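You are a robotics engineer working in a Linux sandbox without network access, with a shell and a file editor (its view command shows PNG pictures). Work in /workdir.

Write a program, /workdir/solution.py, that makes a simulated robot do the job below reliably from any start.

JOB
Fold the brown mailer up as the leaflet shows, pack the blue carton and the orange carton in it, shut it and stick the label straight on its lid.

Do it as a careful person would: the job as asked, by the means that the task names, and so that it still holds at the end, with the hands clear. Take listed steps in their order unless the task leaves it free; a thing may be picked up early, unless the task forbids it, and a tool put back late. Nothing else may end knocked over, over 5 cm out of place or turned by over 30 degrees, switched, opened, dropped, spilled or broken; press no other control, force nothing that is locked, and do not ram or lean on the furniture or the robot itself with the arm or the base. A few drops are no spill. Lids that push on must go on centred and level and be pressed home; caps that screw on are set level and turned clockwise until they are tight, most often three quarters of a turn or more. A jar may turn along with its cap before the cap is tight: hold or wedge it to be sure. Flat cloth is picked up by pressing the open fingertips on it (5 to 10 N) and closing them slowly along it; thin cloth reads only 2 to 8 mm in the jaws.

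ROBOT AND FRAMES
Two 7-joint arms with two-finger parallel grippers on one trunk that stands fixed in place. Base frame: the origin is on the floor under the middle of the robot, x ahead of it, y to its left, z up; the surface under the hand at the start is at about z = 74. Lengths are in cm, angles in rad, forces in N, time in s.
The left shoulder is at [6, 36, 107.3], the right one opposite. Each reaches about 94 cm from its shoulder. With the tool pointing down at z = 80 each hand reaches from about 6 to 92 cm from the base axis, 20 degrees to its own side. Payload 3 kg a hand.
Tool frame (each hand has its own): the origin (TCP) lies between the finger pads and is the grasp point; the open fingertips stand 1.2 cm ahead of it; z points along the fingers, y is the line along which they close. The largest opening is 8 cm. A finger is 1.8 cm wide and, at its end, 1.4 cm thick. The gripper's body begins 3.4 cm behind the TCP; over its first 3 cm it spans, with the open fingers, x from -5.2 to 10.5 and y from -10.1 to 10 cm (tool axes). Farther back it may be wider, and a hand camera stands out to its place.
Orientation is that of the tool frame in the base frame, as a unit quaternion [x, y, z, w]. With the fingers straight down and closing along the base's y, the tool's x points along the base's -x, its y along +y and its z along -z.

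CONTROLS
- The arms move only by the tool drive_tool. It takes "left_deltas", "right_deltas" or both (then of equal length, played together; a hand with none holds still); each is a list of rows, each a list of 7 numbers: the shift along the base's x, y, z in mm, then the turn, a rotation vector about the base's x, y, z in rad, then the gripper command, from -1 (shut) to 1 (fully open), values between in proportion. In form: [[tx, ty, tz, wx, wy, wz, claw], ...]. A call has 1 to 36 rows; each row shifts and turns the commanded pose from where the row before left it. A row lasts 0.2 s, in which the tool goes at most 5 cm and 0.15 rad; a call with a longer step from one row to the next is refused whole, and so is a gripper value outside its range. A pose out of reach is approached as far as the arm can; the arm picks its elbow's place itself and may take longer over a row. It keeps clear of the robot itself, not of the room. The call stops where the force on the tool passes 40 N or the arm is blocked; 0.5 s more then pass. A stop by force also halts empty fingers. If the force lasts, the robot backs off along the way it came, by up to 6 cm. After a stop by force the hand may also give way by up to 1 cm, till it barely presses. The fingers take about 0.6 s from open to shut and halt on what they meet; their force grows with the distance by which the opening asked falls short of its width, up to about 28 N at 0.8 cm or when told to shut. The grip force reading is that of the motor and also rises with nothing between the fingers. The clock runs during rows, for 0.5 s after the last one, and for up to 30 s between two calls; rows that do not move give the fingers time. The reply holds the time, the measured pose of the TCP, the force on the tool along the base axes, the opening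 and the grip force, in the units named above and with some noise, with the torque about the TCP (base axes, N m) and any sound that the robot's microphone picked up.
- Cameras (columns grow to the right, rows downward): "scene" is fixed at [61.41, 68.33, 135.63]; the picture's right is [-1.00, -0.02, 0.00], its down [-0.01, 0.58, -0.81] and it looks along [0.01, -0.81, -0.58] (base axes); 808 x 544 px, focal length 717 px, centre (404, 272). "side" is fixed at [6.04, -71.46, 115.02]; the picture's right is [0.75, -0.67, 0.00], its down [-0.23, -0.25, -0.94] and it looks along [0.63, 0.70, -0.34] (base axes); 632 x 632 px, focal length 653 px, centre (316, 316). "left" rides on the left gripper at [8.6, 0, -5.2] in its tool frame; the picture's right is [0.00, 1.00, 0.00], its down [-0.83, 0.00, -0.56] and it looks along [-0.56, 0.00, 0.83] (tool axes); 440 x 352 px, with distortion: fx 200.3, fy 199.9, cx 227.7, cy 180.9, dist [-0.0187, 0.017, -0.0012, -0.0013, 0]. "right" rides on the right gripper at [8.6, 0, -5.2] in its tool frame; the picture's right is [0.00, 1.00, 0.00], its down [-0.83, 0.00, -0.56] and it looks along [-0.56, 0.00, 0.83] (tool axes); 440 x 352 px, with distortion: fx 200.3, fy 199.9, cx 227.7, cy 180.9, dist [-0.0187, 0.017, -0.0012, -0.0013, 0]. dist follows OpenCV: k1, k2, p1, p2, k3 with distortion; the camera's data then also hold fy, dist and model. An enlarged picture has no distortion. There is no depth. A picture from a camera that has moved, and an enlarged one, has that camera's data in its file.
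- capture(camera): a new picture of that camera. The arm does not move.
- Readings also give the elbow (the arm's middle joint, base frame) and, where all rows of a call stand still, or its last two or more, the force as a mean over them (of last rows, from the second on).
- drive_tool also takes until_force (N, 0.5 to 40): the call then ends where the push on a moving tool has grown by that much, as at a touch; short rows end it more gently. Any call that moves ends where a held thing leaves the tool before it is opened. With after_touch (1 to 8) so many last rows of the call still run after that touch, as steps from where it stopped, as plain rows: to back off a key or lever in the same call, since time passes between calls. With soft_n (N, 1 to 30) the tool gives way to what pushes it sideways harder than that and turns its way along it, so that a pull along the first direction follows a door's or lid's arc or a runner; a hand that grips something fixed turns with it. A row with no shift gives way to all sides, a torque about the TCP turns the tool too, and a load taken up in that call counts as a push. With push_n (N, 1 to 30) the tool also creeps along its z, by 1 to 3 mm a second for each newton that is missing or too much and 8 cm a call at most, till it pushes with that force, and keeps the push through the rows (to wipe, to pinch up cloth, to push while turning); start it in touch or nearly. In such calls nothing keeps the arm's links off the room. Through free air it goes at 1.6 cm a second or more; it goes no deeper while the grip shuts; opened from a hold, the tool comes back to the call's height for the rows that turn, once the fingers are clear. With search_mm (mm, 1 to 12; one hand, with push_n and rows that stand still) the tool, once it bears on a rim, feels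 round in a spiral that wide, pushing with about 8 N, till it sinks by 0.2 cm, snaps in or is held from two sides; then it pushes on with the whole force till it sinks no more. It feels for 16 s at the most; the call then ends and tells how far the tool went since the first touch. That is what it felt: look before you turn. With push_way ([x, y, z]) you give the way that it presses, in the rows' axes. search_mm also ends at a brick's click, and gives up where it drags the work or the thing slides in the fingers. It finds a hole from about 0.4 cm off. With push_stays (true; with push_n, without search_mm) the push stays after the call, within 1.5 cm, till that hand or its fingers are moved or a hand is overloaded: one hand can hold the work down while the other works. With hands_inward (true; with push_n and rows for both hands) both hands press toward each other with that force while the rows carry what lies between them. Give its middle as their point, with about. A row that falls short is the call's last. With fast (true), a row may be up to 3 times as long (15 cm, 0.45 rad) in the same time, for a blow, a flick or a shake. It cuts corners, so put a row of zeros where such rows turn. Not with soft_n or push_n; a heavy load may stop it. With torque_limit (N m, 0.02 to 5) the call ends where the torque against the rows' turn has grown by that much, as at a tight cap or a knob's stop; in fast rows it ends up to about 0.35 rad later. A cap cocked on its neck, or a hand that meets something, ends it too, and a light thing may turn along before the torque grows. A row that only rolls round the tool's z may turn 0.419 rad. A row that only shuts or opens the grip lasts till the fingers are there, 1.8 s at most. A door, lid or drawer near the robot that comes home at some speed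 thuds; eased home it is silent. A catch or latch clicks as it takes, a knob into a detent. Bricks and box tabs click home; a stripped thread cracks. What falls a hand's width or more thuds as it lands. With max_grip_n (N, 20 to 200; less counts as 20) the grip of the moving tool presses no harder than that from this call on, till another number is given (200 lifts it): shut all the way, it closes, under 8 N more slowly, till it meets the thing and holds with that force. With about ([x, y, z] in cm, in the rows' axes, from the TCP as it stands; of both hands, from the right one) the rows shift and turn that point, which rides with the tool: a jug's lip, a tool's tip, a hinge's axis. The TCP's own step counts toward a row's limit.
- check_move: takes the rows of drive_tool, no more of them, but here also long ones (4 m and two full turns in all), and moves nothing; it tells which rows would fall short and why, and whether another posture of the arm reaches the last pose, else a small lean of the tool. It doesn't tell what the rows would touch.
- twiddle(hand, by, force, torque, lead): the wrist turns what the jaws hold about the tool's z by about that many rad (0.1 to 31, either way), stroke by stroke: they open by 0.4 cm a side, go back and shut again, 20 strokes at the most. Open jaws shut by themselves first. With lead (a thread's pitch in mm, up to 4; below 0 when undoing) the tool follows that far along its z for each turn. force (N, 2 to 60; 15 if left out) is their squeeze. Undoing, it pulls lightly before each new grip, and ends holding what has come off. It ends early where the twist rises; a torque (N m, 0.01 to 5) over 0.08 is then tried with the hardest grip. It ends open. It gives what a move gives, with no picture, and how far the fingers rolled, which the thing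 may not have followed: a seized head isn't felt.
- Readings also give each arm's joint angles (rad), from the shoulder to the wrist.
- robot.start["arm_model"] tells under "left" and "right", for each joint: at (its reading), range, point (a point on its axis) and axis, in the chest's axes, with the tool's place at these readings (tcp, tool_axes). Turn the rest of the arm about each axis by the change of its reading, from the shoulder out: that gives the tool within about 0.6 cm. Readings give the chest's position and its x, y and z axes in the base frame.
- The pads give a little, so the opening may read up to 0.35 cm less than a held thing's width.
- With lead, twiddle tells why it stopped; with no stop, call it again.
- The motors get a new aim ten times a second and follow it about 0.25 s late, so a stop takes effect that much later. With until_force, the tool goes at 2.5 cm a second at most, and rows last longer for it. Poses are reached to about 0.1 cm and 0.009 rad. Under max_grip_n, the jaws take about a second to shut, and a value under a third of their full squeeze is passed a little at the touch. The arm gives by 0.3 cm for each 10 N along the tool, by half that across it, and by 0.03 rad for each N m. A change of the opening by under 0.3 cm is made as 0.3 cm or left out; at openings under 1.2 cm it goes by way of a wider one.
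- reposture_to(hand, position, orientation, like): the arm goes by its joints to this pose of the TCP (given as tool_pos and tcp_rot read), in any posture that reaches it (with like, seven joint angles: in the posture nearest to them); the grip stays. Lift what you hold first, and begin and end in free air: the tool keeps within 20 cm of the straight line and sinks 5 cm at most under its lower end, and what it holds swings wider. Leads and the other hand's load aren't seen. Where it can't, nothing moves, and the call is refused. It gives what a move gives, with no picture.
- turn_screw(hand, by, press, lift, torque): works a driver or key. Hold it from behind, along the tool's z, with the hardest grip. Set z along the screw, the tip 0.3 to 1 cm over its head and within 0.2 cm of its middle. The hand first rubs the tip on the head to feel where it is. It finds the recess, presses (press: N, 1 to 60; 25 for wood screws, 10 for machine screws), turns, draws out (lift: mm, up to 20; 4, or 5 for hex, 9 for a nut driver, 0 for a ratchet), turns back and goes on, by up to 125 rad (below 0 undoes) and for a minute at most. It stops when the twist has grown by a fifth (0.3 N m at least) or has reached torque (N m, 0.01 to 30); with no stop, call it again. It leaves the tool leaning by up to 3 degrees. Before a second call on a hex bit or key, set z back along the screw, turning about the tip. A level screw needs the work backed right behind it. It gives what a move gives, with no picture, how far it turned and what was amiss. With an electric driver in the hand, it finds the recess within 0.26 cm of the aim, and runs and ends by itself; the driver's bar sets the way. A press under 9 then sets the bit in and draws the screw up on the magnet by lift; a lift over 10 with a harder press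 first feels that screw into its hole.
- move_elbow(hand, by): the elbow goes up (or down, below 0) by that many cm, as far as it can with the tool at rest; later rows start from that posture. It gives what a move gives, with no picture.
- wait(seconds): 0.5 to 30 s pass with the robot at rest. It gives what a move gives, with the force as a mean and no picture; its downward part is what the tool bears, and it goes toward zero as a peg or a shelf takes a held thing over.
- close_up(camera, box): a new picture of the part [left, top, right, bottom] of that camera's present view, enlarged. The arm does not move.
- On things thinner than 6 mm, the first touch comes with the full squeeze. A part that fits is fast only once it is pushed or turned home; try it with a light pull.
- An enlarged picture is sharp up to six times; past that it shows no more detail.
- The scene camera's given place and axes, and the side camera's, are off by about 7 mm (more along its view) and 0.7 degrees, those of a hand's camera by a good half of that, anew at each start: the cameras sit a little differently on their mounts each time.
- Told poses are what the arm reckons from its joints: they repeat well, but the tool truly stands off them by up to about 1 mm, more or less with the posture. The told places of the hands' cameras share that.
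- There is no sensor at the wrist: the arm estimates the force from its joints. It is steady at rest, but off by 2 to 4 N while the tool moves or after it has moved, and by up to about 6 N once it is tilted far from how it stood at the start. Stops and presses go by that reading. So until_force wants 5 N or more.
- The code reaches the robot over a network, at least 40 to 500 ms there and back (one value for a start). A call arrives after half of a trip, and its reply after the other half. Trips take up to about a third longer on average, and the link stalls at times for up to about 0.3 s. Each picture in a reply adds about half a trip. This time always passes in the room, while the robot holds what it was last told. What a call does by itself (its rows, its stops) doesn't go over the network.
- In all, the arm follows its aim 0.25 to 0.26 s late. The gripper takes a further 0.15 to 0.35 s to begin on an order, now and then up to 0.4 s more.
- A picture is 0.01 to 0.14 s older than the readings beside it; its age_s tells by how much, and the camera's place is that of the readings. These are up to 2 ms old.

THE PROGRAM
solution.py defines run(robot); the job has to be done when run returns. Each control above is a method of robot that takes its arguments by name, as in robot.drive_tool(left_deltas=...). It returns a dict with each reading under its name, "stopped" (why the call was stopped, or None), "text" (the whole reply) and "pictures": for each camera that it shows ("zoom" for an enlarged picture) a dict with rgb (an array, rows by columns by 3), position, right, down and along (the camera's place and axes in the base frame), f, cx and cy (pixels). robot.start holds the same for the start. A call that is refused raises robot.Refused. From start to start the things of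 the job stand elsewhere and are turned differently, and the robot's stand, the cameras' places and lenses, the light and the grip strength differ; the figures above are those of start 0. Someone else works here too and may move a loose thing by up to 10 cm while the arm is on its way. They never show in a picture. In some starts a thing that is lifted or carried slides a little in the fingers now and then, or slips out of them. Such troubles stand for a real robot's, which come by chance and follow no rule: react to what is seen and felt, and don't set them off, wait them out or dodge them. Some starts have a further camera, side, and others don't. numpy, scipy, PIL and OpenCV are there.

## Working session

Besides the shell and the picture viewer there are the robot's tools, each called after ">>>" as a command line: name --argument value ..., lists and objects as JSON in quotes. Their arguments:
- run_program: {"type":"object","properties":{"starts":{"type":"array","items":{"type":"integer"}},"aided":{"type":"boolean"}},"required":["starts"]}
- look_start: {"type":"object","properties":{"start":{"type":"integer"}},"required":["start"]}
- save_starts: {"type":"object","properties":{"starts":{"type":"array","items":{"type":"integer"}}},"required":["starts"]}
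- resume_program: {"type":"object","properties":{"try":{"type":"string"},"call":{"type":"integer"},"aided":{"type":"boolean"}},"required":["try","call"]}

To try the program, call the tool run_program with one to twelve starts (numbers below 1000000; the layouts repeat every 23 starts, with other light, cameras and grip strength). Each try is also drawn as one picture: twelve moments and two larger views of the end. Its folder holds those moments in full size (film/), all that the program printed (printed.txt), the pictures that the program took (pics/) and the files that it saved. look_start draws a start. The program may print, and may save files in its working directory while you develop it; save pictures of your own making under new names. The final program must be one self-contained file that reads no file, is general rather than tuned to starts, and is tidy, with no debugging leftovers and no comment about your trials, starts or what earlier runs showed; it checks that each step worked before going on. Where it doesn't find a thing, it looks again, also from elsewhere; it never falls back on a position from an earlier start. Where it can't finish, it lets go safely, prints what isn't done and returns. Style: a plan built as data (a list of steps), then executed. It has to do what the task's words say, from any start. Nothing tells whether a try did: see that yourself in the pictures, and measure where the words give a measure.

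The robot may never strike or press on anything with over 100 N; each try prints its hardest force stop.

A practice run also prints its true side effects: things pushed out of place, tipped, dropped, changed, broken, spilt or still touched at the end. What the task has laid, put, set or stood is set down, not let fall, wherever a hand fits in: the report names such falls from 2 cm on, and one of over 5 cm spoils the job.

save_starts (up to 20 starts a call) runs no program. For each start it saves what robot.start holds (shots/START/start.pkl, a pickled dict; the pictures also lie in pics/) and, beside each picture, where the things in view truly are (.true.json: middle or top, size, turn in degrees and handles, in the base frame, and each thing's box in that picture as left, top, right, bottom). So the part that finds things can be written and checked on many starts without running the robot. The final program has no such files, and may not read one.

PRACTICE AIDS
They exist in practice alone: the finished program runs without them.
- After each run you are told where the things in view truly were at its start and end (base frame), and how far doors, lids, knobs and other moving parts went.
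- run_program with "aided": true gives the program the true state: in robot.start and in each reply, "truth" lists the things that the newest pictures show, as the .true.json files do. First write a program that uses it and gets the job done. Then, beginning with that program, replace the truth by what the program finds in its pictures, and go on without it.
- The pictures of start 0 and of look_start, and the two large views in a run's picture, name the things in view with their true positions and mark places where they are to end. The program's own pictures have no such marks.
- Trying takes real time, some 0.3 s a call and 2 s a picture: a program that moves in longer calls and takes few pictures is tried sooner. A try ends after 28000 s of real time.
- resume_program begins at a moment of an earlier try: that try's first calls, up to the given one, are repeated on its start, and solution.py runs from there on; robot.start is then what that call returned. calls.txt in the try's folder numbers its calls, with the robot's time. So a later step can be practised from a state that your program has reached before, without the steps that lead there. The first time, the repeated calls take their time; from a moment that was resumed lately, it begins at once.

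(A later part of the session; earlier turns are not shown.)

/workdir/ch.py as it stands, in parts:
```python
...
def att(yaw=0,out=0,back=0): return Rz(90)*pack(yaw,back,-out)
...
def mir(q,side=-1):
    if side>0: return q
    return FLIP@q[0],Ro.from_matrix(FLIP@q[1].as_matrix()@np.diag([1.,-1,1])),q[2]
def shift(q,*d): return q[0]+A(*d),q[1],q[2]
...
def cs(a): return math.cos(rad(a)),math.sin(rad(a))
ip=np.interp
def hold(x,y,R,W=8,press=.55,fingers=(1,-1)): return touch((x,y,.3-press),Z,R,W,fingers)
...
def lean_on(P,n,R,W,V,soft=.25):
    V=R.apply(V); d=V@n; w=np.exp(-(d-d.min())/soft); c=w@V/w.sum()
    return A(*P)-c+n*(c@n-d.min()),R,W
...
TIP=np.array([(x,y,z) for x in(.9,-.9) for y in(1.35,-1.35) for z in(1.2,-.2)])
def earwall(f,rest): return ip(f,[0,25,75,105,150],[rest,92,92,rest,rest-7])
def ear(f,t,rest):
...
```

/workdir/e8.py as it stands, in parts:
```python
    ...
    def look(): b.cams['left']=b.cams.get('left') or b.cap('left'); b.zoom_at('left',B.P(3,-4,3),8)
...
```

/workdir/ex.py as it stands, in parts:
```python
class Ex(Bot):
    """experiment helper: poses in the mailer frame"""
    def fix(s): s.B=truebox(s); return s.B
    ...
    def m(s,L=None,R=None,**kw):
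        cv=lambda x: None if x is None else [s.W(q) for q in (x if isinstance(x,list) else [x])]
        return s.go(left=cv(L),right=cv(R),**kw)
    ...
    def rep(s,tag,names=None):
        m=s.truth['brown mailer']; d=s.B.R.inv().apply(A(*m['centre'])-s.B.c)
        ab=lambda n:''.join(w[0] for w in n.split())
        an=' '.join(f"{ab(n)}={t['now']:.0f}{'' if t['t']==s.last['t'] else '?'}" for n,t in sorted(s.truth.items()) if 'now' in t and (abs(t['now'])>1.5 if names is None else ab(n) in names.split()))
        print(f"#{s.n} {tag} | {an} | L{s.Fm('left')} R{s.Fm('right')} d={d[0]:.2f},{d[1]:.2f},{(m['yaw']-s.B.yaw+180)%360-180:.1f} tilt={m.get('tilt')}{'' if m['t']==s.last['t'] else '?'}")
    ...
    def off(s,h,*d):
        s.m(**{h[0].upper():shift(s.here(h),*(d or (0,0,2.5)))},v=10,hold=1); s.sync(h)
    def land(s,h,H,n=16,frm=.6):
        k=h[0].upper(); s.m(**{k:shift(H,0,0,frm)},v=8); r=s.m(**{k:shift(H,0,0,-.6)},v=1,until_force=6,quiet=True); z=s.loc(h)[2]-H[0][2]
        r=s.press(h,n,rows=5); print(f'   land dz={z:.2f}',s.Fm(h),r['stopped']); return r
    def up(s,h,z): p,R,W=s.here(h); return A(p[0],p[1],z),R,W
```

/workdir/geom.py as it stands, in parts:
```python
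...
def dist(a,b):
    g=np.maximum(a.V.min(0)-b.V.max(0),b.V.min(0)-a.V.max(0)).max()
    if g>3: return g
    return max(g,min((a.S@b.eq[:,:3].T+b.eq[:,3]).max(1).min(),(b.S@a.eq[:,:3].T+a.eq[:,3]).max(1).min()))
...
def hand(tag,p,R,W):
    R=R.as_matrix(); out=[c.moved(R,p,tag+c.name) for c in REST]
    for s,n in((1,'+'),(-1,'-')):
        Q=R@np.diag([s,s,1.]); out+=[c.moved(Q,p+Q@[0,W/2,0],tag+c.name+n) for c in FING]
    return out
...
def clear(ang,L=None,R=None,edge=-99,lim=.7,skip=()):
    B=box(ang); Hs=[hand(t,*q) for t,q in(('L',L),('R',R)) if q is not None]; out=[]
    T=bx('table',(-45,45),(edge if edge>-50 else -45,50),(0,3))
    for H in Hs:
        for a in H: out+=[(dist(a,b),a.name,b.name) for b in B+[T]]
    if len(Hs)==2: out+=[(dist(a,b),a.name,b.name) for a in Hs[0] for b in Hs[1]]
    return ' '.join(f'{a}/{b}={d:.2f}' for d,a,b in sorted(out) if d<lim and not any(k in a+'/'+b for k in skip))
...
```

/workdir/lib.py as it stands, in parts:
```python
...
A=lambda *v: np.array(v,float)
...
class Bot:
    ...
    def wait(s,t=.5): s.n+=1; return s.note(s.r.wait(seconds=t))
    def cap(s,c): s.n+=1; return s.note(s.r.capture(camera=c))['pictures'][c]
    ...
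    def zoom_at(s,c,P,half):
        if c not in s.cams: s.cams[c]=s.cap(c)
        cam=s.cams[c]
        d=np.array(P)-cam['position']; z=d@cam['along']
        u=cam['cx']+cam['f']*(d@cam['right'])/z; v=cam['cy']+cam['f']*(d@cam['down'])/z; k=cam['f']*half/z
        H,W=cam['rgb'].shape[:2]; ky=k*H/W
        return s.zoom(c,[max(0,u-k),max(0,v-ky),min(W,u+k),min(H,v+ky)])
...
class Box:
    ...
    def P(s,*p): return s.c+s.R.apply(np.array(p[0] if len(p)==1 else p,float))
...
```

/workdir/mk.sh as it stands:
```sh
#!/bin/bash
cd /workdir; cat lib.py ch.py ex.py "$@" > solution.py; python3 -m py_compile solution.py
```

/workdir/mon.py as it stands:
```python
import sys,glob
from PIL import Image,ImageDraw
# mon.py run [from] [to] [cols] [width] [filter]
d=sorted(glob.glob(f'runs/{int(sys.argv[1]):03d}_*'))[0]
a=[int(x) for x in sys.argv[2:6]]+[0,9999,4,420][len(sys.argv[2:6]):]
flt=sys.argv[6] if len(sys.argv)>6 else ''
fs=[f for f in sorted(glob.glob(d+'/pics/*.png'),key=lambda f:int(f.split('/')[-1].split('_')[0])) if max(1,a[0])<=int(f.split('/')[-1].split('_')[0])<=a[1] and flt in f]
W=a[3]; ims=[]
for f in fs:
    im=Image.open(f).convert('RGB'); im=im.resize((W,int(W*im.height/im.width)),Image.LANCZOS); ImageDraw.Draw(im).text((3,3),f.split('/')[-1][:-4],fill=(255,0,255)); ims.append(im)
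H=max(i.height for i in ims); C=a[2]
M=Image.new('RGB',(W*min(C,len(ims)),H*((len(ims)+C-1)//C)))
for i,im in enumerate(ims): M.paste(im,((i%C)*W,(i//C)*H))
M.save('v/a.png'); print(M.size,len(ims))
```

>>> resume_program --try "040_start2" --call 42 --aided true

```text
start 2: the program ran to its end; ended at 163 s after 29 calls; force stops 4, the hardest at 42 N; side effects: none; picture: runs/041_start2/film.png
truly, at the start (base frame, cm): brown mailer middle [58.9, -1.4, 74.1], turned -84.0 degrees; blue carton middle [77.7, -18.1, 75.1], turned 65.0 degrees; brown mailer inside top [59.3, -1.3, 74.3], turned -84.0 degrees; orange carton middle [58.6, -36.2, 75.1], turned 85.0 degrees; label middle [63.8, 31.1, 81.5], turned -115.0 degrees; brown mailer right front ear middle [52.2, -13.0, 74.1], turned to -0.0 degrees (shut 90.0, open 0.0); brown mailer right inner wall middle [60.7, -18.7, 74.1], turned to 0.0 degrees (shut 90.0, open 0.0); brown mailer right wall top middle [60.4, -15.8, 74.1], turned to 0.0 degrees (shut 90.0, open 0.0); brown mailer right outer wall middle [60.1, -12.8, 74.1], turned to -0.0 degrees (shut 90.0, open 0.0); label feeder middle [67.9, 29.1, 77.7], turned -115.0 degrees; brown mailer front wall middle [50.9, -2.2, 74.1], turned to 0.0 degrees (shut 90.0, open 0.0); brown mailer right back ear middle [67.9, -11.3, 74.1], turned to 0.0 degrees (shut 90.0, open 0.0); brown mailer left inner wall middle [57.0, 15.9, 74.1], turned to 0.0 degrees (shut 90.0, open 0.0); brown mailer back wall middle [66.9, -0.5, 74.1], turned to -0.0 degrees (shut 90.0, open 0.0); brown mailer left wall top middle [57.3, 13.0, 74.1], turned to 0.0 degrees (shut 90.0, open 0.0); brown mailer left back ear middle [65.6, 10.3, 74.1], turned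 to 0.0 degrees (shut 90.0, open 0.0)
truly, at the end (base frame, cm): brown mailer middle [47.7, 2.4, 74.2], turned -93.0 degrees; blue carton middle [77.7, -18.1, 75.1], turned 65.0 degrees; brown mailer inside top [48.1, 2.4, 74.3], turned -93.0 degrees; orange carton middle [58.6, -36.2, 75.1], turned 85.0 degrees; label middle [63.8, 31.1, 81.5], turned -115.0 degrees; brown mailer left wall top middle [48.5, 16.8, 74.2], turned to -0.1 degrees (shut 90.0, open 0.0); brown mailer left outer wall middle [48.3, 13.9, 74.2], turned to -0.0 degrees (shut 90.0, open 0.0); brown mailer left inner wall middle [48.6, 19.8, 74.2], turned to 0.5 degrees (shut 90.0, open 0.0); brown mailer left front ear middle [41.9, 13.5, 76.5], turned to -8.4 degrees (shut 90.0, open 0.0); brown mailer left back ear middle [54.2, 12.9, 76.6], turned to -0.6 degrees (shut 90.0, open 0.0); brown mailer right lid wing middle [54.5, -7.6, 84.6], turned to 9.1 degrees (shut 90.0, open 0.0); brown mailer right back ear middle [52.2, -8.6, 76.8], turned to 18.5 degrees (shut 90.0, open 0.0); brown mailer right inner wall middle [46.7, -15.0, 74.3], turned to 1.1 degrees (shut 90.0, open 0.0); brown mailer left lid wing middle [55.9, 11.5, 84.6], turned to -1.2 degrees (shut 90.0, open 0.0); brown mailer right wall top middle [46.9, -12.1, 74.2], turned to 0.8 degrees (shut 90.0, open 0.0); brown mailer right outer wall middle [47.0, -9.1, 74.2], turned to 0.6 degrees (shut 90.0, open 0.0)
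truly, parts that move: brown mailer right front ear turns from 90 (shut) to 0 (open) degrees: -0 at the start, -21.4 to 156.8 on the way, 92.2 at the end; brown mailer right inner wall turns from 90 (shut) to 0 (open) degrees: 0 at the start, 0 to 1.7 on the way, 1.1 at the end; brown mailer right wall top turns from 90 (shut) to 0 (open) degrees: 0 at the start, -0.1 to 4.9 on the way, 0.8 at the end; brown mailer right outer wall turns from 90 (shut) to 0 (open) degrees: -0 at the start, -8.6 to 0.9 on the way, 0.6 at the end; brown mailer front wall turns from 90 (shut) to 0 (open) degrees: 0 at the start, 0 to 144 on the way, 75.8 at the end; brown mailer right back ear turns from 90 (shut) to 0 (open) degrees: 0 at the start, -1.7 to 36.5 on the way, 18.5 at the end; brown mailer left inner wall turns from 90 (shut) to 0 (open) degrees: 0 at the start, 0 to 1.4 on the way, 0.5 at the end; brown mailer back wall turns from 90 (shut) to 0 (open) degrees: -0 at the start, -0 to 84.2 on the way, 78.4 at the end
#1 start | bw=78 fw=84 lfe=-7 rlw=11 | L[-1.9 -2.6 16.2] R[-1.9  0.3  0.6] d=0.00,0.00,0.0 tilt=0
#2 ready | bw=78? fw=84 lfe=-7 rfe=-7 rlw=11? | L[-1.3 -2.8 16.3] R[ 0.6 -1.1  1.6] d=0.00,0.00,0.0 tilt=0
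#4 f45 | bw=78? fw=93 lfe=-7 rfe=37 rlw=11? | L[-1.7 -2.4 16.2] R[ 1.5 -1.4  0.6] d=0.02,0.20,1.0 tilt=0
#6 f90 | bw=78? fw=92 lfe=-7 rfe=90 rlw=11? | L[-1.4 -2.5 16. ] R[ 4.1 -0.7  0.8] d=0.02,0.20,1.0 tilt=0
#8 f120 | bw=78? fw=82 lfe=-7 rfe=131 rlw=11? | L[-3.1 -2.  16.2] R[0.6 0.2 2.7] d=-0.17,0.32,1.0 tilt=0
#10 f150 | bw=78? fw=77 lfe=-7 rfe=157 rlw=11? | L[-3.  -1.3 15.5] R[ 1.2  1.7 -0.2] d=-0.17,0.32,1.0 tilt=0
#12 dwell | bw=78? fw=77 lfe=-7 rfe=156 rlw=11? | L[-3.1 -1.4 15.7] R[ 1.2  1.6 -0. ] d=-0.17,0.32,1.0 tilt=0
#15 rest | bw=78? fw=76? lfe=-7 rfe=92 rlw=11 | L[-3.8 -1.1 15.6] R[-0.4  0.  -0.3] d=-0.18,0.22,1.0 tilt=0
#17 ready | bw=78? fw=76? lfe=-7 rbe=14 rfe=92 rlw=10 | L[-5.2 -0.1 17.5] R[25.3  2.4 12.8] d=-0.27,0.33,1.0 tilt=0
#19 f45 | bw=78? fw=76? lfe=-7 low=2 rbe=27 rfe=92 riw=2 rlw=3 row=-9 rwt=5 | L[-3.8  1.7 15.6] R[5.2 6.3 5.7] d=-0.30,0.03,1.0 tilt=2
  STOP 147.6 stopped in row 6 (left hand): the force on the tool passed its limit at 40 N (the readings are from after the stop); the commanded pose is now the measured one []
#21 f90 | bw=78? fw=76? lfe=-7 rbe=20 rfe=92 rlw=7 | L[-0.8  0.5  0.3] R[ 1.  -0.5  1.5] d=-1.80,-1.82,-7.0 tilt=0
  STOP 150.3 stopped in row 7 (right hand): the force on the tool passed its limit at 41 N (the readings are from after the stop); the commanded pose is now the measured one []
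#23 f120 | bw=78? fw=76? lbe=3 lfe=-7 rbe=36 rfe=92 rlw=10 | L[-6.6  1.4  0.1] R[ 7.1 -5.7 11.9] d=-3.25,-1.27,-6.0 tilt=0
  STOP 152.2 stopped in row 3 (right hand): the force on the tool passed its limit at 41 N (the readings are from after the stop); the commanded pose is now the measured one []
#25 f150 | bw=78? fw=76? lbe=4 lfe=-7 rbe=32 rfe=92 rlw=8 | L[-3.1  1.4  0.9] R[ 5.4 -1.2  4.2] d=-3.65,-1.23,-6.0 tilt=0
#26 dwell | bw=78? fw=76? lbe=4 lfe=-7 rbe=32 rfe=92 rlw=8 | L[-3.8  1.6  1.3] R[ 5.5 -2.5  6.1] d=-3.65,-1.23,-6.0 tilt=0
  STOP 161.0 stopped in row 4 (right hand): the force on the tool passed its limit at 42 N (the readings are from after the stop); the commanded pose is now the measured one []
#29 rest | bw=78? fw=76? lfe=-8 rbe=18 rfe=92? rlw=9 | L[0.1 0.9 0.2] R[ 0.3 -0.   0. ] d=-4.73,-1.01,-9.0 tilt=0
```

```bash
cd /workdir; python3 mon.py 41 1 19 4 400 zoom; cat runs/041_start2/calls.txt | sed -n 40,75p | cut -c1-200
```

```text
40 108.5 s drive_tool
41 110.3 s drive_tool
42 110.7 s capture
43 111.2 s capture
44 117.2 s drive_tool
45 117.5 s close_up
46 119.9 s drive_tool
47 120.3 s close_up
48 122.5 s drive_tool
49 122.8 s close_up
50 125.0 s drive_tool
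51 125.3 s close_up
52 127.5 s drive_tool
53 127.9 s close_up
54 134.9 s wait
55 136.9 s drive_tool
56 138.3 s drive_tool
57 138.7 s close_up
58 141.9 s drive_tool
59 142.3 s close_up
60 145.1 s drive_tool
61 145.4 s close_up
62 147.6 s drive_tool
63 147.9 s close_up
64 150.3 s drive_tool
65 150.7 s close_up
66 152.2 s drive_tool
67 152.6 s close_up
68 159.5 s wait
69 161.0 s drive_tool
70 162.7 s drive_tool
71 163.0 s close_upTraceback (most recent call last):
  File "/workdir/mon.py", line 11, in <module>
    H=max(i.height for i in ims); C=a[2]
ValueError: max() iterable argument is empty
```

View /workdir/v/a.png

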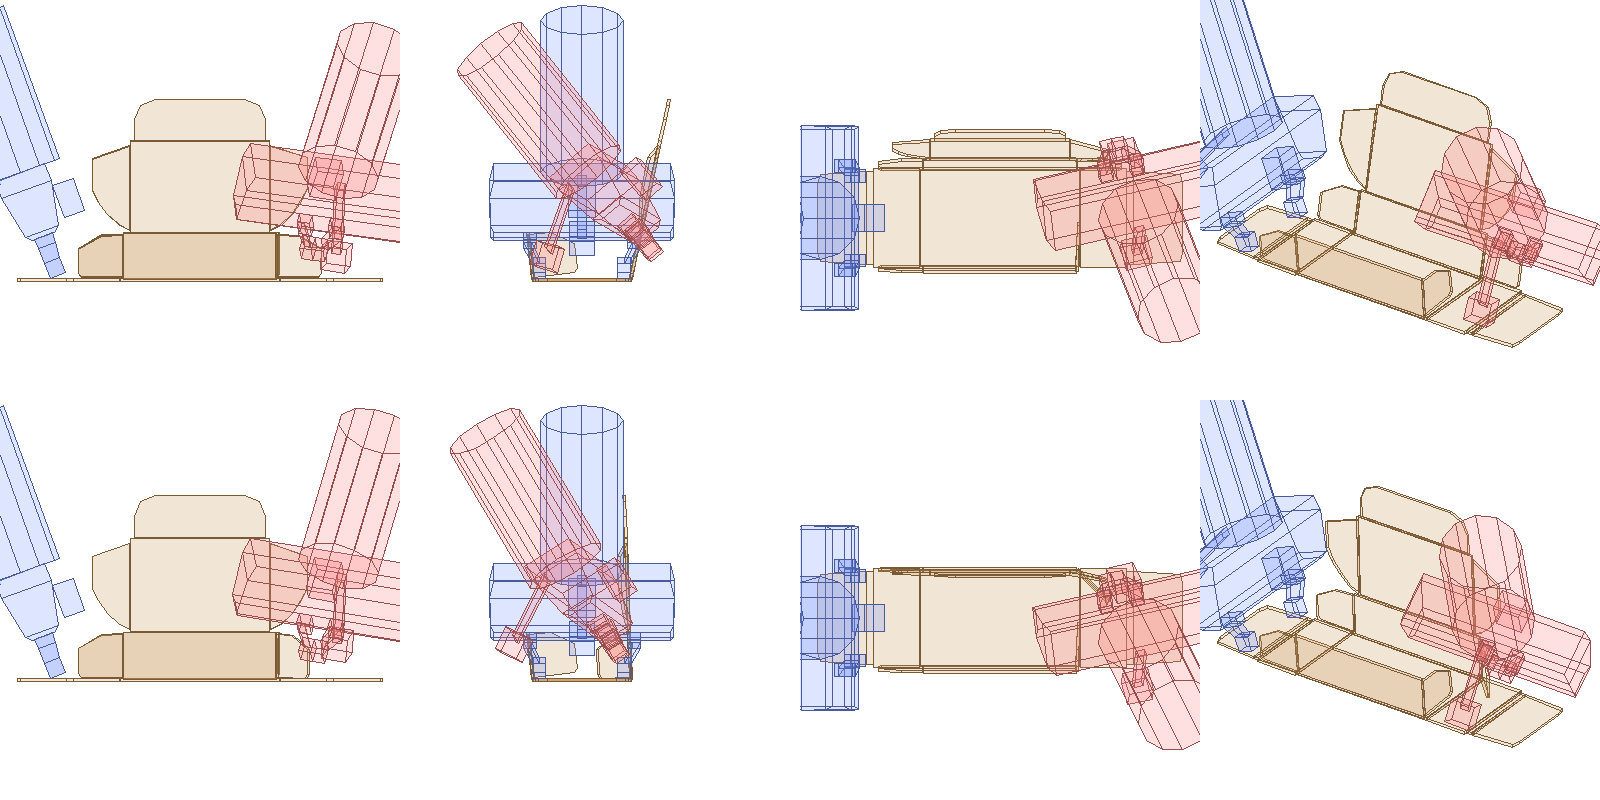

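```bash
cd /workdir; ls runs/041_start2/pics | grep png | tr '\n' ' '; python3 mon.py 41 45 61 4 400 zoom
```

```text
056_scene.png 057_side.png 060_zoom.png 062_zoom.png 064_zoom.png 067_zoom.png 069_zoom.png 074_zoom.png 076_zoom.png 079_zoom.png 081_zoom.png 084_zoom.png 086_zoom.png 091_zoom.png (400, 269) 1
```

View /workdir/v/a.png

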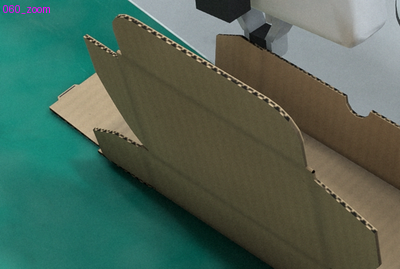

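```bash
cd /workdir; python3 mon.py 41 60 81 3 500 zoom
```

```text
(1500, 1008) 9
```

View /workdir/v/a.png

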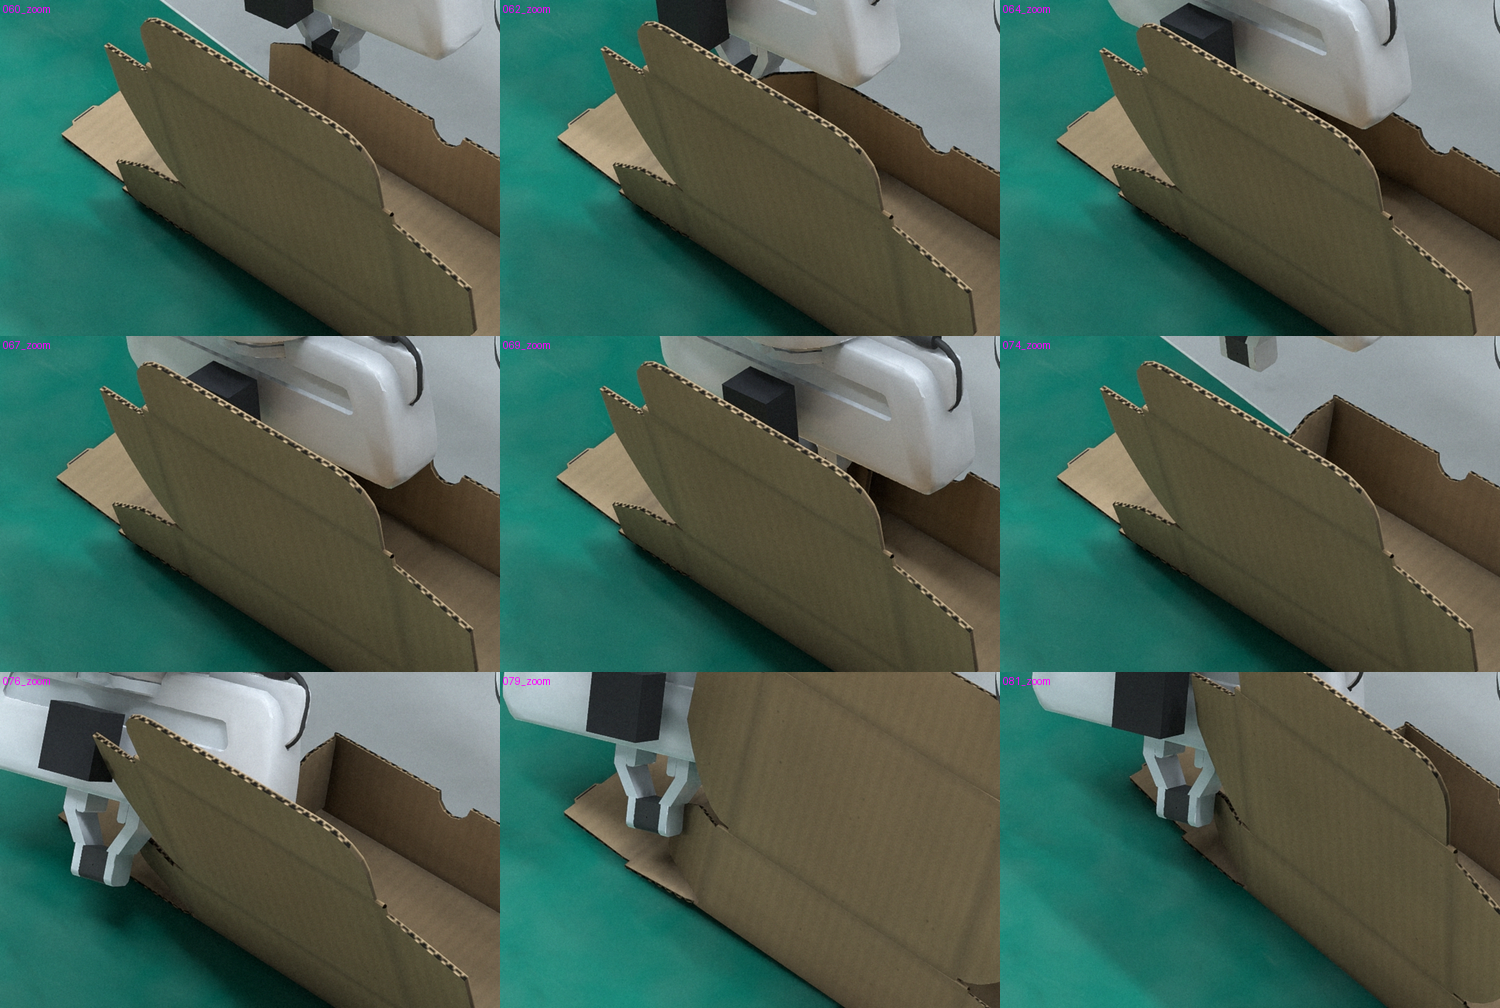

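```bash
cd /workdir
cat lay.py; python3 lay.py
```

```text
import json,glob,numpy as np,cv2
from ortho import *
ims=[]
for n in range(23):
    c=load(f'shots/{n}/pics/000_scene')
    im,ok=ortho(c,np.array([0,0,74.]),np.array([0,-1,0.]),np.array([1,0,0.]),(-60,60),(30,115),2.7)
    im[~ok]=0
    im=np.ascontiguousarray(im)
    for x in range(40,115,10): cv2.line(im,(0,int((115-x)*2.7)),(6,int((115-x)*2.7)),(255,255,0),1); cv2.putText(im,str(x),(7,int((115-x)*2.7)+3),0,.3,(255,255,0),1)
    cv2.line(im,(162,0),(162,229),(255,0,0),1)
    cv2.putText(im,str(n),(290,15),0,.5,(255,0,255),2); ims.append(im)
ims+= [ims[0]*0]*2
M=np.vstack([np.hstack(ims[i:i+5]) for i in range(0,25,5)])
Image.fromarray(M).save('v/b.png')
```

View /workdir/v/b.png

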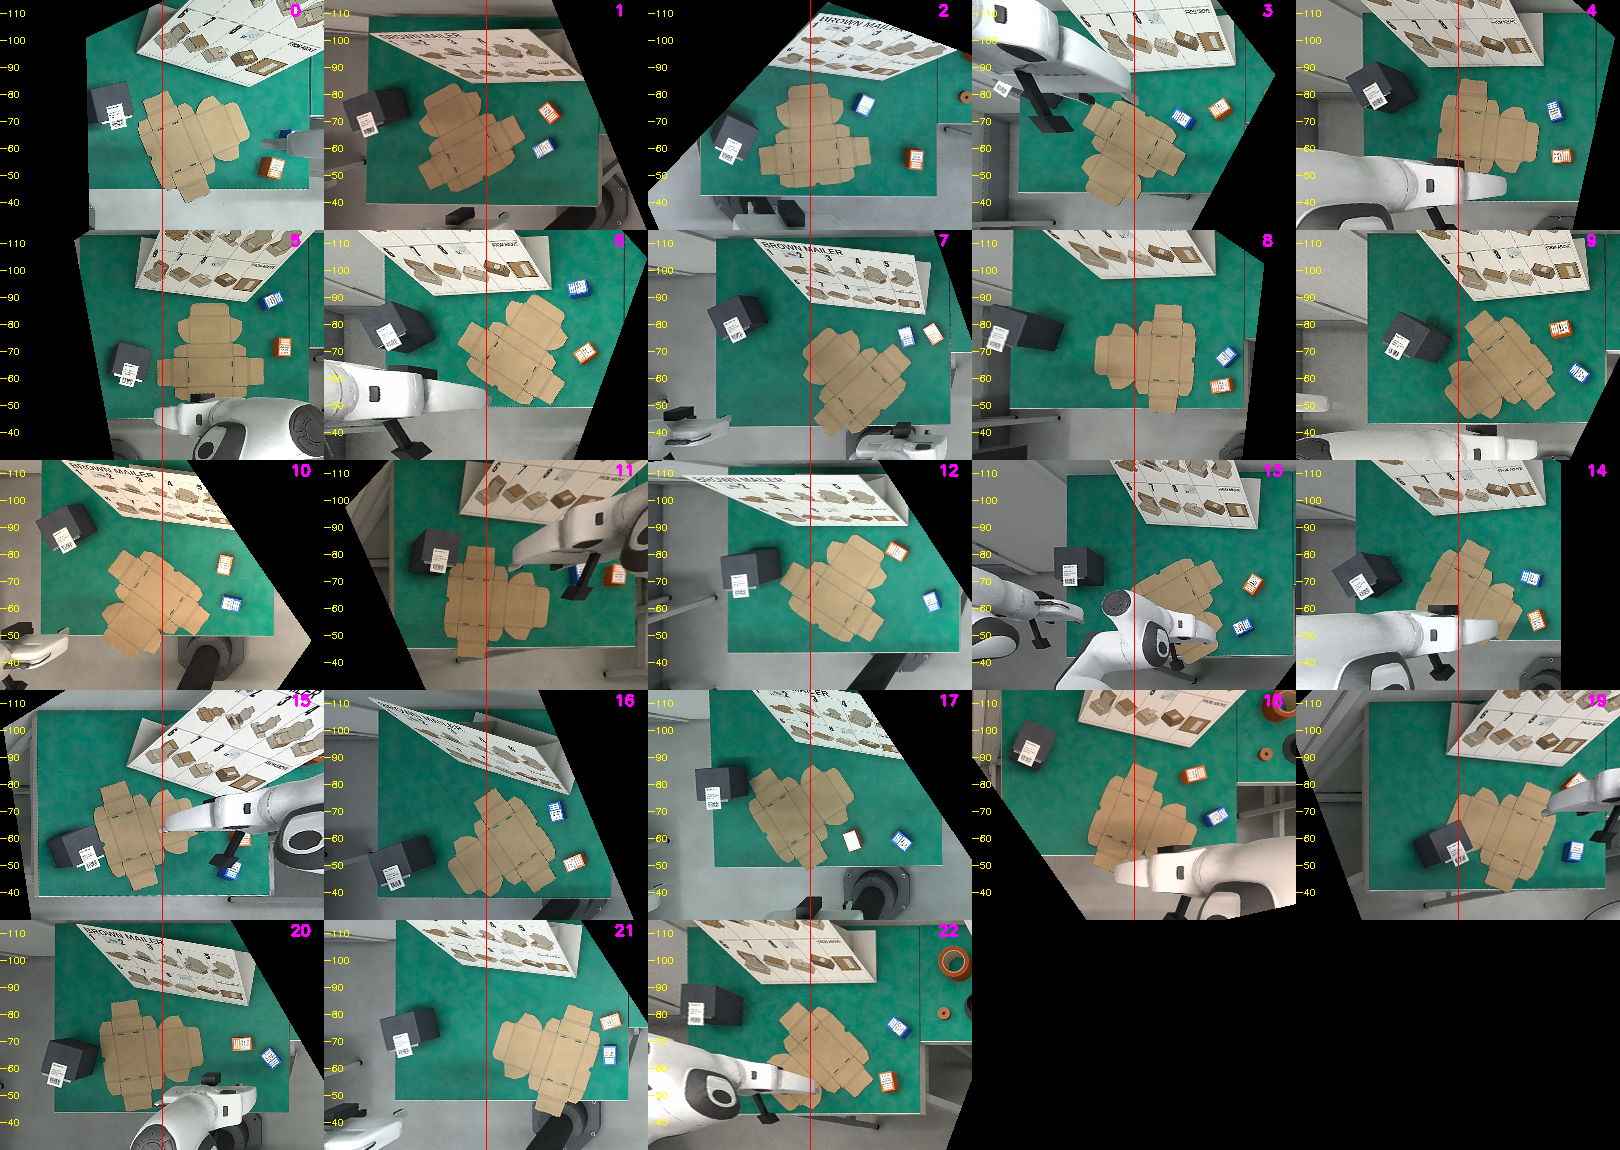

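```bash
cd /workdir; cat > t4.py <<'E'
exec(open('lib.py').read()); exec(open('ch.py').read()); import geom; from geom import *
from scipy.optimize import minimize
def earq(f,w,yaw,out,back,z=1.8,r=3.7,W=8,t=1):
    cw,sw=cs(w); e=A(0,t*cw,sw); inw=A(0,-t*sw,cw); c,s=cs(f); d=c*X+s*inw; n=s*X-c*inw; R=att(yaw,out,back)
    k=1 if att(0).apply(Y)[0]>0 else -1
    V=np.array([(x,k*(W/2+y),zz) for x in(.9,-.9) for y in(0,1.35) for zz in(1.2,-.4)])
    p,R,W=lean_on(A(8.55,t*5.42,.15)+(z+.8)*e+r*d+.15*n,n,R,W,V,.6); p[2]=z-R.apply(V)[:,2].min()
    return (p,R,W),k
def score(f,v,verbose=False):
    out=[]
    for w in ((76,93) if 10<f<110 else (76,) if f<=10 else (76,86)):
        q,k=earq(f,w,*v); B=box(dict(fw=80,bw=w,l=1,rlw=11,rfe=92,rbe=max(f,0))); H=hand('R',*q)
        tip='Rtip'+('+' if k>0 else '-')
        for a in H:
            for b in B:
                if b.name[0]=='l' and b.name!='l': continue
                if a.name==tip and b.name in('rbe','row','base','rwt','riw'): continue
                d=dist(a,b)+(.8 if b.name=='rbe' and 'shin' in a.name else 0)
                out.append((d,a.name,b.name,w))
    out.sort()
    if verbose: return ' '.join(f'{a}/{b}@{w}={d:.2f}' for d,a,b,w in out[:4])
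    return -min(out[0][0],1.3)+2e-4*(v[1]**2+v[2]**2)
if __name__=='__main__':
    v=A(60,25,-5)
    for f in(-20,0,25,50,75,100,125,145):
        v0=v.copy(); r=minimize(lambda x:score(f,x)+1e-4*((x-v0)**2).sum(),v,method='Nelder-Mead',options=dict(maxfev=70,initial_simplex=v+np.vstack([0*X,-20*X,-10*Y,-10*Z]))); v=r.x
        print(f,v,score(f,v,True),flush=True)
E
time python3 t4.py
```

```text
-20 [ 56.06  31.6  -17.73] Rbody/rlw@76=0.48 Rshin+/rfe@76=0.48 Rbody/rfe@76=0.49 Rblk/rlw@76=0.52
0 [ 50.41  25.75 -15.56] Rroot+/rfe@76=0.76 Rblk/rlw@76=0.76 Rshin+/rfe@76=0.77 Rtip+/rfe@76=0.78
25 [ 48.96  21.3  -16.64] Rblk/rlw@93=0.44 Rroot+/rfe@76=0.45 Rbody/rfe@93=0.45 Rroot+/rfe@93=0.47
50 [ 37.28  28.83 -19.62] Rshin+/fw@93=1.09 Rblk/rlw@93=1.09 Rroot+/fw@93=1.14 Rroot-/rbe@76=1.16
75 [ 28.88  25.74 -18.5 ] Rblk/rlw@93=1.30 Rshin+/fw@93=1.31 Rblk/l@93=1.36 Rtip+/fw@93=1.40
100 [ 18.55  18.83 -11.87] Rtip-/rfe@93=0.74 Rblk/l@93=0.74 Rblk/rlw@93=0.84 Rshin-/rfe@93=0.86
125 [ 16.19  15.69 -11.52] Rroot-/rfe@86=1.24 Rroot-/rbe@86=1.24 Rblk/l@86=1.24 Rroot-/rbe@76=1.25
145 [ 15.    18.15 -16.77] Rblk/l@86=1.13 Rcam/fw@76=1.13 Rbody/rlw@86=1.15 Rroot-/rbe@86=1.36
real	0m3.205s
user	0m3.194s
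sys	0m0.091s
```

```bash
cd /workdir; cat > t5.py <<'E'
exec(open('t4.py').read().split('if __name__')[0].replace('rfe=92','rfe=RFE').replace('earq(f,w,*v)','earq(f,w,*v[:3],W=min(8,v[3]/5))').replace('-min(out[0][0],1.3)+2e-4','-min(out[0][0],1.6)+2e-4'))
for RFE in(-7,92):
    v=A(60,25,-15,35); print(RFE)
    for f in(-20,0,25,50,75,100,125,145):
        v0=v.copy(); r=minimize(lambda x:score(f,x)+1e-4*((x-v0)**2).sum(),v,method='Nelder-Mead',options=dict(maxfev=250,initial_simplex=v+np.vstack([np.zeros(4),-np.diag([20,10,10,10])]))); v=r.x
        print(f,v,score(f,v,True),flush=True)
E
time python3 t5.py
```

```text
-7
-20 [ 68.69  27.69 -14.86  28.38] Rbody/rfe@76=0.36 Rblk/rlw@76=0.36 Rbody/rlw@76=0.36 Rbody/fw@76=0.64
0 [86.15 27.58 -1.86 29.68] Rshin-/rbe@76=1.27 Rbody/rlw@76=1.27 Rroot-/rbe@76=1.45 Rtip+/row@76=1.50
25 [86.08 25.35 -2.38 33.03] Rroot+/rfe@93=1.34 Rshin-/rbe@76=1.34 Rbody/rlw@93=1.34 Rblk/rlw@93=1.35
50 [87.23 29.54  0.65 23.98] Rshin-/rbe@93=1.49 Rbody/rlw@93=1.49 Rroot-/rbe@76=1.49 Rbody/rlw@76=1.52
75 [75.03 34.74 -3.15 16.54] Rbody/rlw@93=1.45 Rbody/rfe@76=1.45 Rblk/rlw@93=1.45 Rcam/riw@76=1.46
100 [54.8  34.04 -9.77 12.54] Rbody/rlw@93=1.17 Rbody/fw@93=1.17 Rblk/rlw@93=1.17 Rtip+/rbe@76=1.19
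125 [ 52.06  36.57 -13.92   7.93] Rbody/rlw@86=0.82 Rcam/riw@76=0.82 Rcam/riw@86=0.82 Rcam/rfe@86=0.83
145 [ 49.62  38.88 -14.69  -1.99] Rbody/rlw@86=0.28 Rcam/riw@76=0.28 Rcam/riw@86=0.28 Rcam/rfe@86=0.28
92
-20 [ 50.8   28.47 -23.11  47.43] Rbody/rlw@76=0.40 Rbody/fw@76=0.40 Rbody/rfe@76=0.42 Rblk/rlw@76=0.53
0 [ 44.32  30.1  -23.21  46.46] Rblk/rlw@76=0.92 Rbody/rfe@76=0.92 Rshin-/rbe@76=0.95 Rbody/fw@76=0.99
25 [ 47.17  26.14 -19.8   59.03] Rblk/rlw@93=0.48 Rroot+/rfe@76=0.48 Rbody/rfe@93=0.48 Rroot+/rfe@93=0.48
50 [ 38.44  24.17 -16.23  55.4 ] Rblk/rlw@93=0.96 Rshin+/fw@93=0.96 Rroot+/fw@93=0.99 Rblk/l@93=1.07
75 [ 28.27  30.07 -18.92  46.08] Rblk/rlw@93=1.49 Rbody/rfe@93=1.51 Rshin+/fw@93=1.52 Rtip+/fw@93=1.56
100 [ 18.47  19.44 -11.94  50.35] Rtip-/rfe@93=0.75 Rblk/l@93=0.75 Rblk/rlw@93=0.81 Rshin-/rfe@93=0.86
125 [ 16.45  16.05 -11.33  48.85] Rroot-/rfe@86=1.25 Rroot-/rbe@86=1.25 Rblk/l@86=1.25 Rroot-/rbe@76=1.25
145 [ 15.41  16.55 -16.68  51.4 ] Rcam/fw@76=1.13 Rblk/l@86=1.13 Rbody/rlw@86=1.13 Rroot-/rbe@86=1.35
real	0m19.499s
user	0m19.660s
sys	0m0.036s
```

```bash
cd /workdir; cat > t5.py <<'E'
exec(open('t4.py').read().split('if __name__')[0].replace('rfe=92','rfe=RFE').replace('earq(f,w,*v)','earq(f,w,*v[:3],W=min(8,v[3]/5),z=v[4]/10)').replace('-min(out[0][0],1.6)+2e-4','-min(out[0][0],1.6)+2e-4'))
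RFE=-7
v=A(10,12,-12,35,20)
for f in(145,125,100,85,70,55,40,25,0,-20):
    v0=v.copy(); r=minimize(lambda x:score(f,x)+2e-4*((x-v0)**2).sum()+.01*max(0,x[4]-25)**2+.01*max(0,x[3]-40)**2,v,method='Nelder-Mead',options=dict(maxfev=400,initial_simplex=v+np.vstack([np.zeros(5),np.diag([15,8,-8,-8,4])]))); v=r.x
    print(f,v,score(f,v,True),flush=True)
E
time python3 t5.py
```

```text
145 [ 11.58  11.92 -20.82  40.    21.57] Rcam/fw@76=1.10 Rblk/l@86=1.31 Rcam/fw@86=1.37 Rbody/rlw@86=1.40
125 [ 16.32   6.66 -13.63  37.82  23.62] Rblk/l@86=1.30 Rbody/rlw@86=1.30 Rshin-/rbe@86=1.38 Rroot-/rbe@76=1.39
100 [ 20.39  10.4  -16.4   38.91  23.12] Rshin-/rbe@93=1.30 Rbody/rlw@93=1.30 Rblk/l@93=1.30 Rroot-/rbe@76=1.47
85 [ 23.24  10.75 -16.85  39.76  22.11] Rbody/rlw@93=1.30 Rblk/l@93=1.30 Rroot+/fw@93=1.31 Rcam/rfe@76=1.33
70 [ 26.69  12.21 -18.64  40.23  22.78] Rcam/rfe@76=1.20 Rbody/rlw@93=1.20 Rroot+/fw@93=1.20 Rshin+/fw@93=1.23
55 [ 31.8   12.82 -19.51  40.    23.08] Rbody/rlw@93=0.97 Rblk/l@93=0.97 Rbody/fw@93=0.97 Rshin+/fw@93=0.99
40 [ 46.92  24.4  -15.71  37.8   25.9 ] Rshin+/fw@93=0.95 Rbody/rlw@93=0.95 Rblk/rlw@93=1.00 Rroot+/fw@93=1.11
25 [ 49.96  25.2  -20.4   38.81  25.97] Rblk/rlw@93=0.77 Rshin+/fw@93=0.77 Rroot+/fw@93=0.77 Rbody/rlw@93=0.83
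0 [ 63.06  30.67 -11.48  36.68  22.29] Rshin-/rbe@76=1.15 Rbody/rlw@76=1.15 Rbody/fw@76=1.17 Rbody/rfe@76=1.34
-20 [83.19 39.59 -3.05 40.02 24.49] Rblk/rlw@76=1.17 Rbody/rlw@76=1.17 Rcam/riw@76=1.24 Rtip-/bw@76=1.59
real	0m18.216s
user	0m18.384s
sys	0m0.028s
```

```bash
cd /workdir; python3 - <<'E'
s=open('ch.py').read()
s=s[:s.index('def earwall')]+'''def earwall(f,rest): return ip(f,[0,25,75,105,150],[rest,92,92,rest+2,rest])
OUTER=1 if att(0).apply(Y)[0]>0 else -1
def tipof(k,W): return np.array([(x,k*(W/2+y),z) for x in(.9,-.9) for y in(0,1.35) for z in(1.2,-.4)])
def ear(f,t,rest):
    """a finger sweeps the ear (t=-1 front, +1 back) to f degrees"""
    cw,sw=cs(earwall(f,rest)); e=A(0,t*cw,sw); inw=A(0,-t*sw,cw); c,s=cs(f); d=c*X+s*inw; n=s*X-c*inw
    if t<0: R=att(0,8,-5); z=ip(f,[70,130],[2.2,1.4]); W=0; V=TIP
    else: R=att(ip(f,[0,25,55,85,145],[62,50,33,23,13]),ip(f,[0,25,55,100],[29,24,15,10]),-ip(f,[0,25,100,145],[13,19,16,18])); z=2.2; W=8; V=tipof(OUTER,W)
    p,R,W=lean_on(A(8.55,t*5.42,.15)+(z+.7)*e+3.6*d+.15*n,n,R,W,V,.6); p[2]=z-R.apply(V)[:,2].min()-.15
    return p,R,W
'''
open('ch.py','w').write(s)
E
cat > t1.py <<'E'
exec(open('lib.py').read()); exec(open('ch.py').read()); from geom import clear,draw,save
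L=mir(hold(16.5,0,att(90,20,0),press=0)); sk=('Ltip',); print(OUTER)
for d in ((5,.8,8),(5,.8,4),(5,.8,0),(2.5,.8,0),(0,.8,0)): print(d,clear(dict(fw=84,bw=78,rlw=11,rfe=-7),L,shift(ear(0,1,78),*d),-8,skip=sk,lim=1.0))
for f in (0,15,30,45,60,75,90,120,150): print(f,ear(f,1,78)[0],clear(dict(fw=84,bw=earwall(f,78),l=2,rlw=11,rfe=-7,rbe=max(f,0)),L,ear(f,1,78),-8,skip=sk,lim=1.0))
for d in ((0,0,0),(0,-.5,2),(1,-1.5,5),(2,-3,8)): print(d,clear(dict(fw=84,bw=78,rlw=11,rfe=-7,rbe=90),L,shift(ear(78,1,78),*d),-8,skip=sk,lim=1.0))
for f in (-20,0,30,60,90,120,150): print(f,ear(f,-1,84)[0],clear(dict(fw=earwall(f,84),bw=78,rlw=11,rbe=92,rfe=max(f,-7)),L,ear(f,-1,84),-8,skip=sk,lim=1.0))
E
python3 t1.py
```

```text
-1
(5, 0.8, 8) 
(5, 0.8, 4) 
(5, 0.8, 0) 
(2.5, 0.8, 0) Rblk/rlw=0.31
(0, 0.8, 0) Rtip-/rbe=0.43 Rbody/rlw=0.74 Rbody/fw=0.77 Rblk/rlw=0.80 Rbody/rfe=0.93 Rshin-/rbe=0.99
0 [9.97 3.07 3.73] Rtip-/rbe=-0.12 Rshin-/rbe=0.35 Rbody/fw=0.75 Rbody/rfe=0.93 Rbody/rlw=0.98
15 [9.64 1.93 3.67] Rtip-/rbe=-0.05 Rshin-/rbe=0.56 Rbody/fw=0.63 Rshin+/fw=0.72 Rbody/rfe=0.78 Rroot+/fw=0.82 Rbody/rlw=0.94 Rroot+/rfe=0.96 Rblk/rlw=0.97
30 [9.06 0.93 3.67] Rtip-/rbe=-0.01 Rshin+/fw=0.37 Rroot+/fw=0.39 Rshin-/rbe=0.55 Rbody/fw=0.68 Rblk/rlw=0.84 Rbody/rlw=0.87 Rblk/l=0.88 Rbody/rfe=0.99
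45 [8.21 0.42 3.76] Rtip-/rbe=0.00 Rshin-/rbe=0.50 Rroot+/fw=0.53 Rshin+/fw=0.58 Rblk/rlw=0.67 Rblk/l=0.70 Rbody/rlw=0.89
60 [7.27 0.04 3.79] Rtip-/rbe=0.00 Rshin-/rbe=0.51 Rroot+/fw=0.79 Rshin+/fw=0.85 Rblk/l=0.98 Rblk/rlw=0.98
75 [ 6.49 -0.25  3.85] Rtip-/rbe=0.00 Rshin-/rbe=0.75 Rroot+/fw=0.92
90 [ 5.56 -0.12  3.85] Rtip-/rbe=0.00 Rshin-/rbe=0.99
120 [3.57 0.45 3.89] Rtip-/rbe=-0.05 Rshin-/rbe=0.91
150 [1.68 1.74 4.  ] Rtip-/rbe=-0.08 Rshin-/rbe=0.79
(0, 0, 0) Rtip-/rbe=0.59
(0, -0.5, 2) Rtip-/rbe=0.59
(1, -1.5, 5) 
(2, -3, 8) 
-20 [10.99 -8.21  3.5 ] Rshin-/rfe=0.82 Rtip-/rfe=0.83 Rtip+/rfe=0.94 Rroot+/rfe=0.98 Rshin+/rfe=0.99
0 [12.24 -6.83  3.5 ] Rshin+/rfe=-0.07 Rtip+/rfe=-0.02 Rtip-/rfe=-0.00 Rshin-/rfe=0.12 Rroot+/rfe=1.00
30 [13.06 -4.76  3.5 ] Rtip+/rfe=0.00 Rshin+/rfe=0.19 Rtip-/rfe=0.66 Rshin-/rfe=0.88
60 [12.12 -3.05  3.5 ] Rtip+/rfe=0.00 Rshin+/rfe=0.24 Rtip-/rfe=0.89 Rroot+/rfe=0.91
90 [10.21 -1.9   3.23] Rshin+/rfe=-0.23 Rtip+/rfe=-0.00 Rroot+/rfe=0.49
120 [ 8.49 -1.75  2.83] Rshin+/rfe=-0.21 Rtip+/rfe=-0.01 Rroot+/rfe=0.25 Rbody/rfe=0.87
150 [ 6.81 -2.74  2.7 ] Rshin+/rfe=-0.12 Rtip+/rfe=-0.02 Rroot+/rfe=0.26 Rtip-/rfe=0.64 Rbody/rfe=0.67 Rbody/fw=0.83 Rtip-/base=0.95 Rtip-/row=0.95
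```

```bash
cd /workdir; cat >> s1.py <<'E'
def s_ears(b,side=1,look=None):
    h='right' if side>0 else 'left'; k=h[0].upper(); b.fix()
    M=lambda way,**kw: b.m(**{k:[mir(q,side) for q in way]},**kw)
    q=ear(0,1,78)
    M([(A(24,10,17),att(0,10,0),8),shift(q,5,0,9),shift(q,5,0,0)],v=22); M([shift(q,2.5,0,0),shift(q,0,.7,0)],v=8); b.rep('ready')
    if look: look()
    M([ear(f,1,78) for f in np.linspace(0,75,6)],v=6); b.rep('75')
    if look: look()
    M([ear(f,1,78) for f in np.linspace(75,148,6)],v=6); b.wait(5); b.rep('148')
    if look: look()
    q=ear(78,1,78); M([ear(f,1,78) for f in np.linspace(148,78,5)]+[shift(q,0,-.5,2),shift(q,1,-1.5,7)],v=12); b.rep('rest')
    q=ear(-25,-1,84)
    M([shift(q,0,-1,8),shift(q,0,-1,0),q],v=20); b.rep('ready')
    M([ear(f,-1,84) for f in np.linspace(-25,143,14)],v=7); b.wait(5); b.rep('143')
    q=ear(70,-1,84); M([ear(f,-1,84) for f in np.linspace(143,70,5)]+[shift(q,0,0,8)],v=12)
    if look: look()
    b.rep('rest')
E
cat > e20.py <<'E'
def run(robot):
    b=Ex(robot); b.cap('side'); b.fix(); b.rep('start')
    s_ears(b,1,lambda:b.zoom_at('scene',b.B.P(8,0,3),14))
    H=hold(16.5,0,att(90,20,0),press=0); b.off('left'); b.m(L=shift(b.up('left',16),-3,0,0),R=[b.up('right',12),shift(H,2,0,10),shift(H,0,0,2)],v=20); b.land('right',H)
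    s_ears(b,-1,lambda:b.zoom_at('scene',b.B.P(-8,0,3),14))
    b.off('right'); b.m(L=(A(-22,-5,22),att(0),8),R=(A(22,-5,22),att(0),8)); b.cap('side'); b.cap('scene'); b.rep('end')
E
./mk.sh s1.py e20.py
```

```text
(no output)
```

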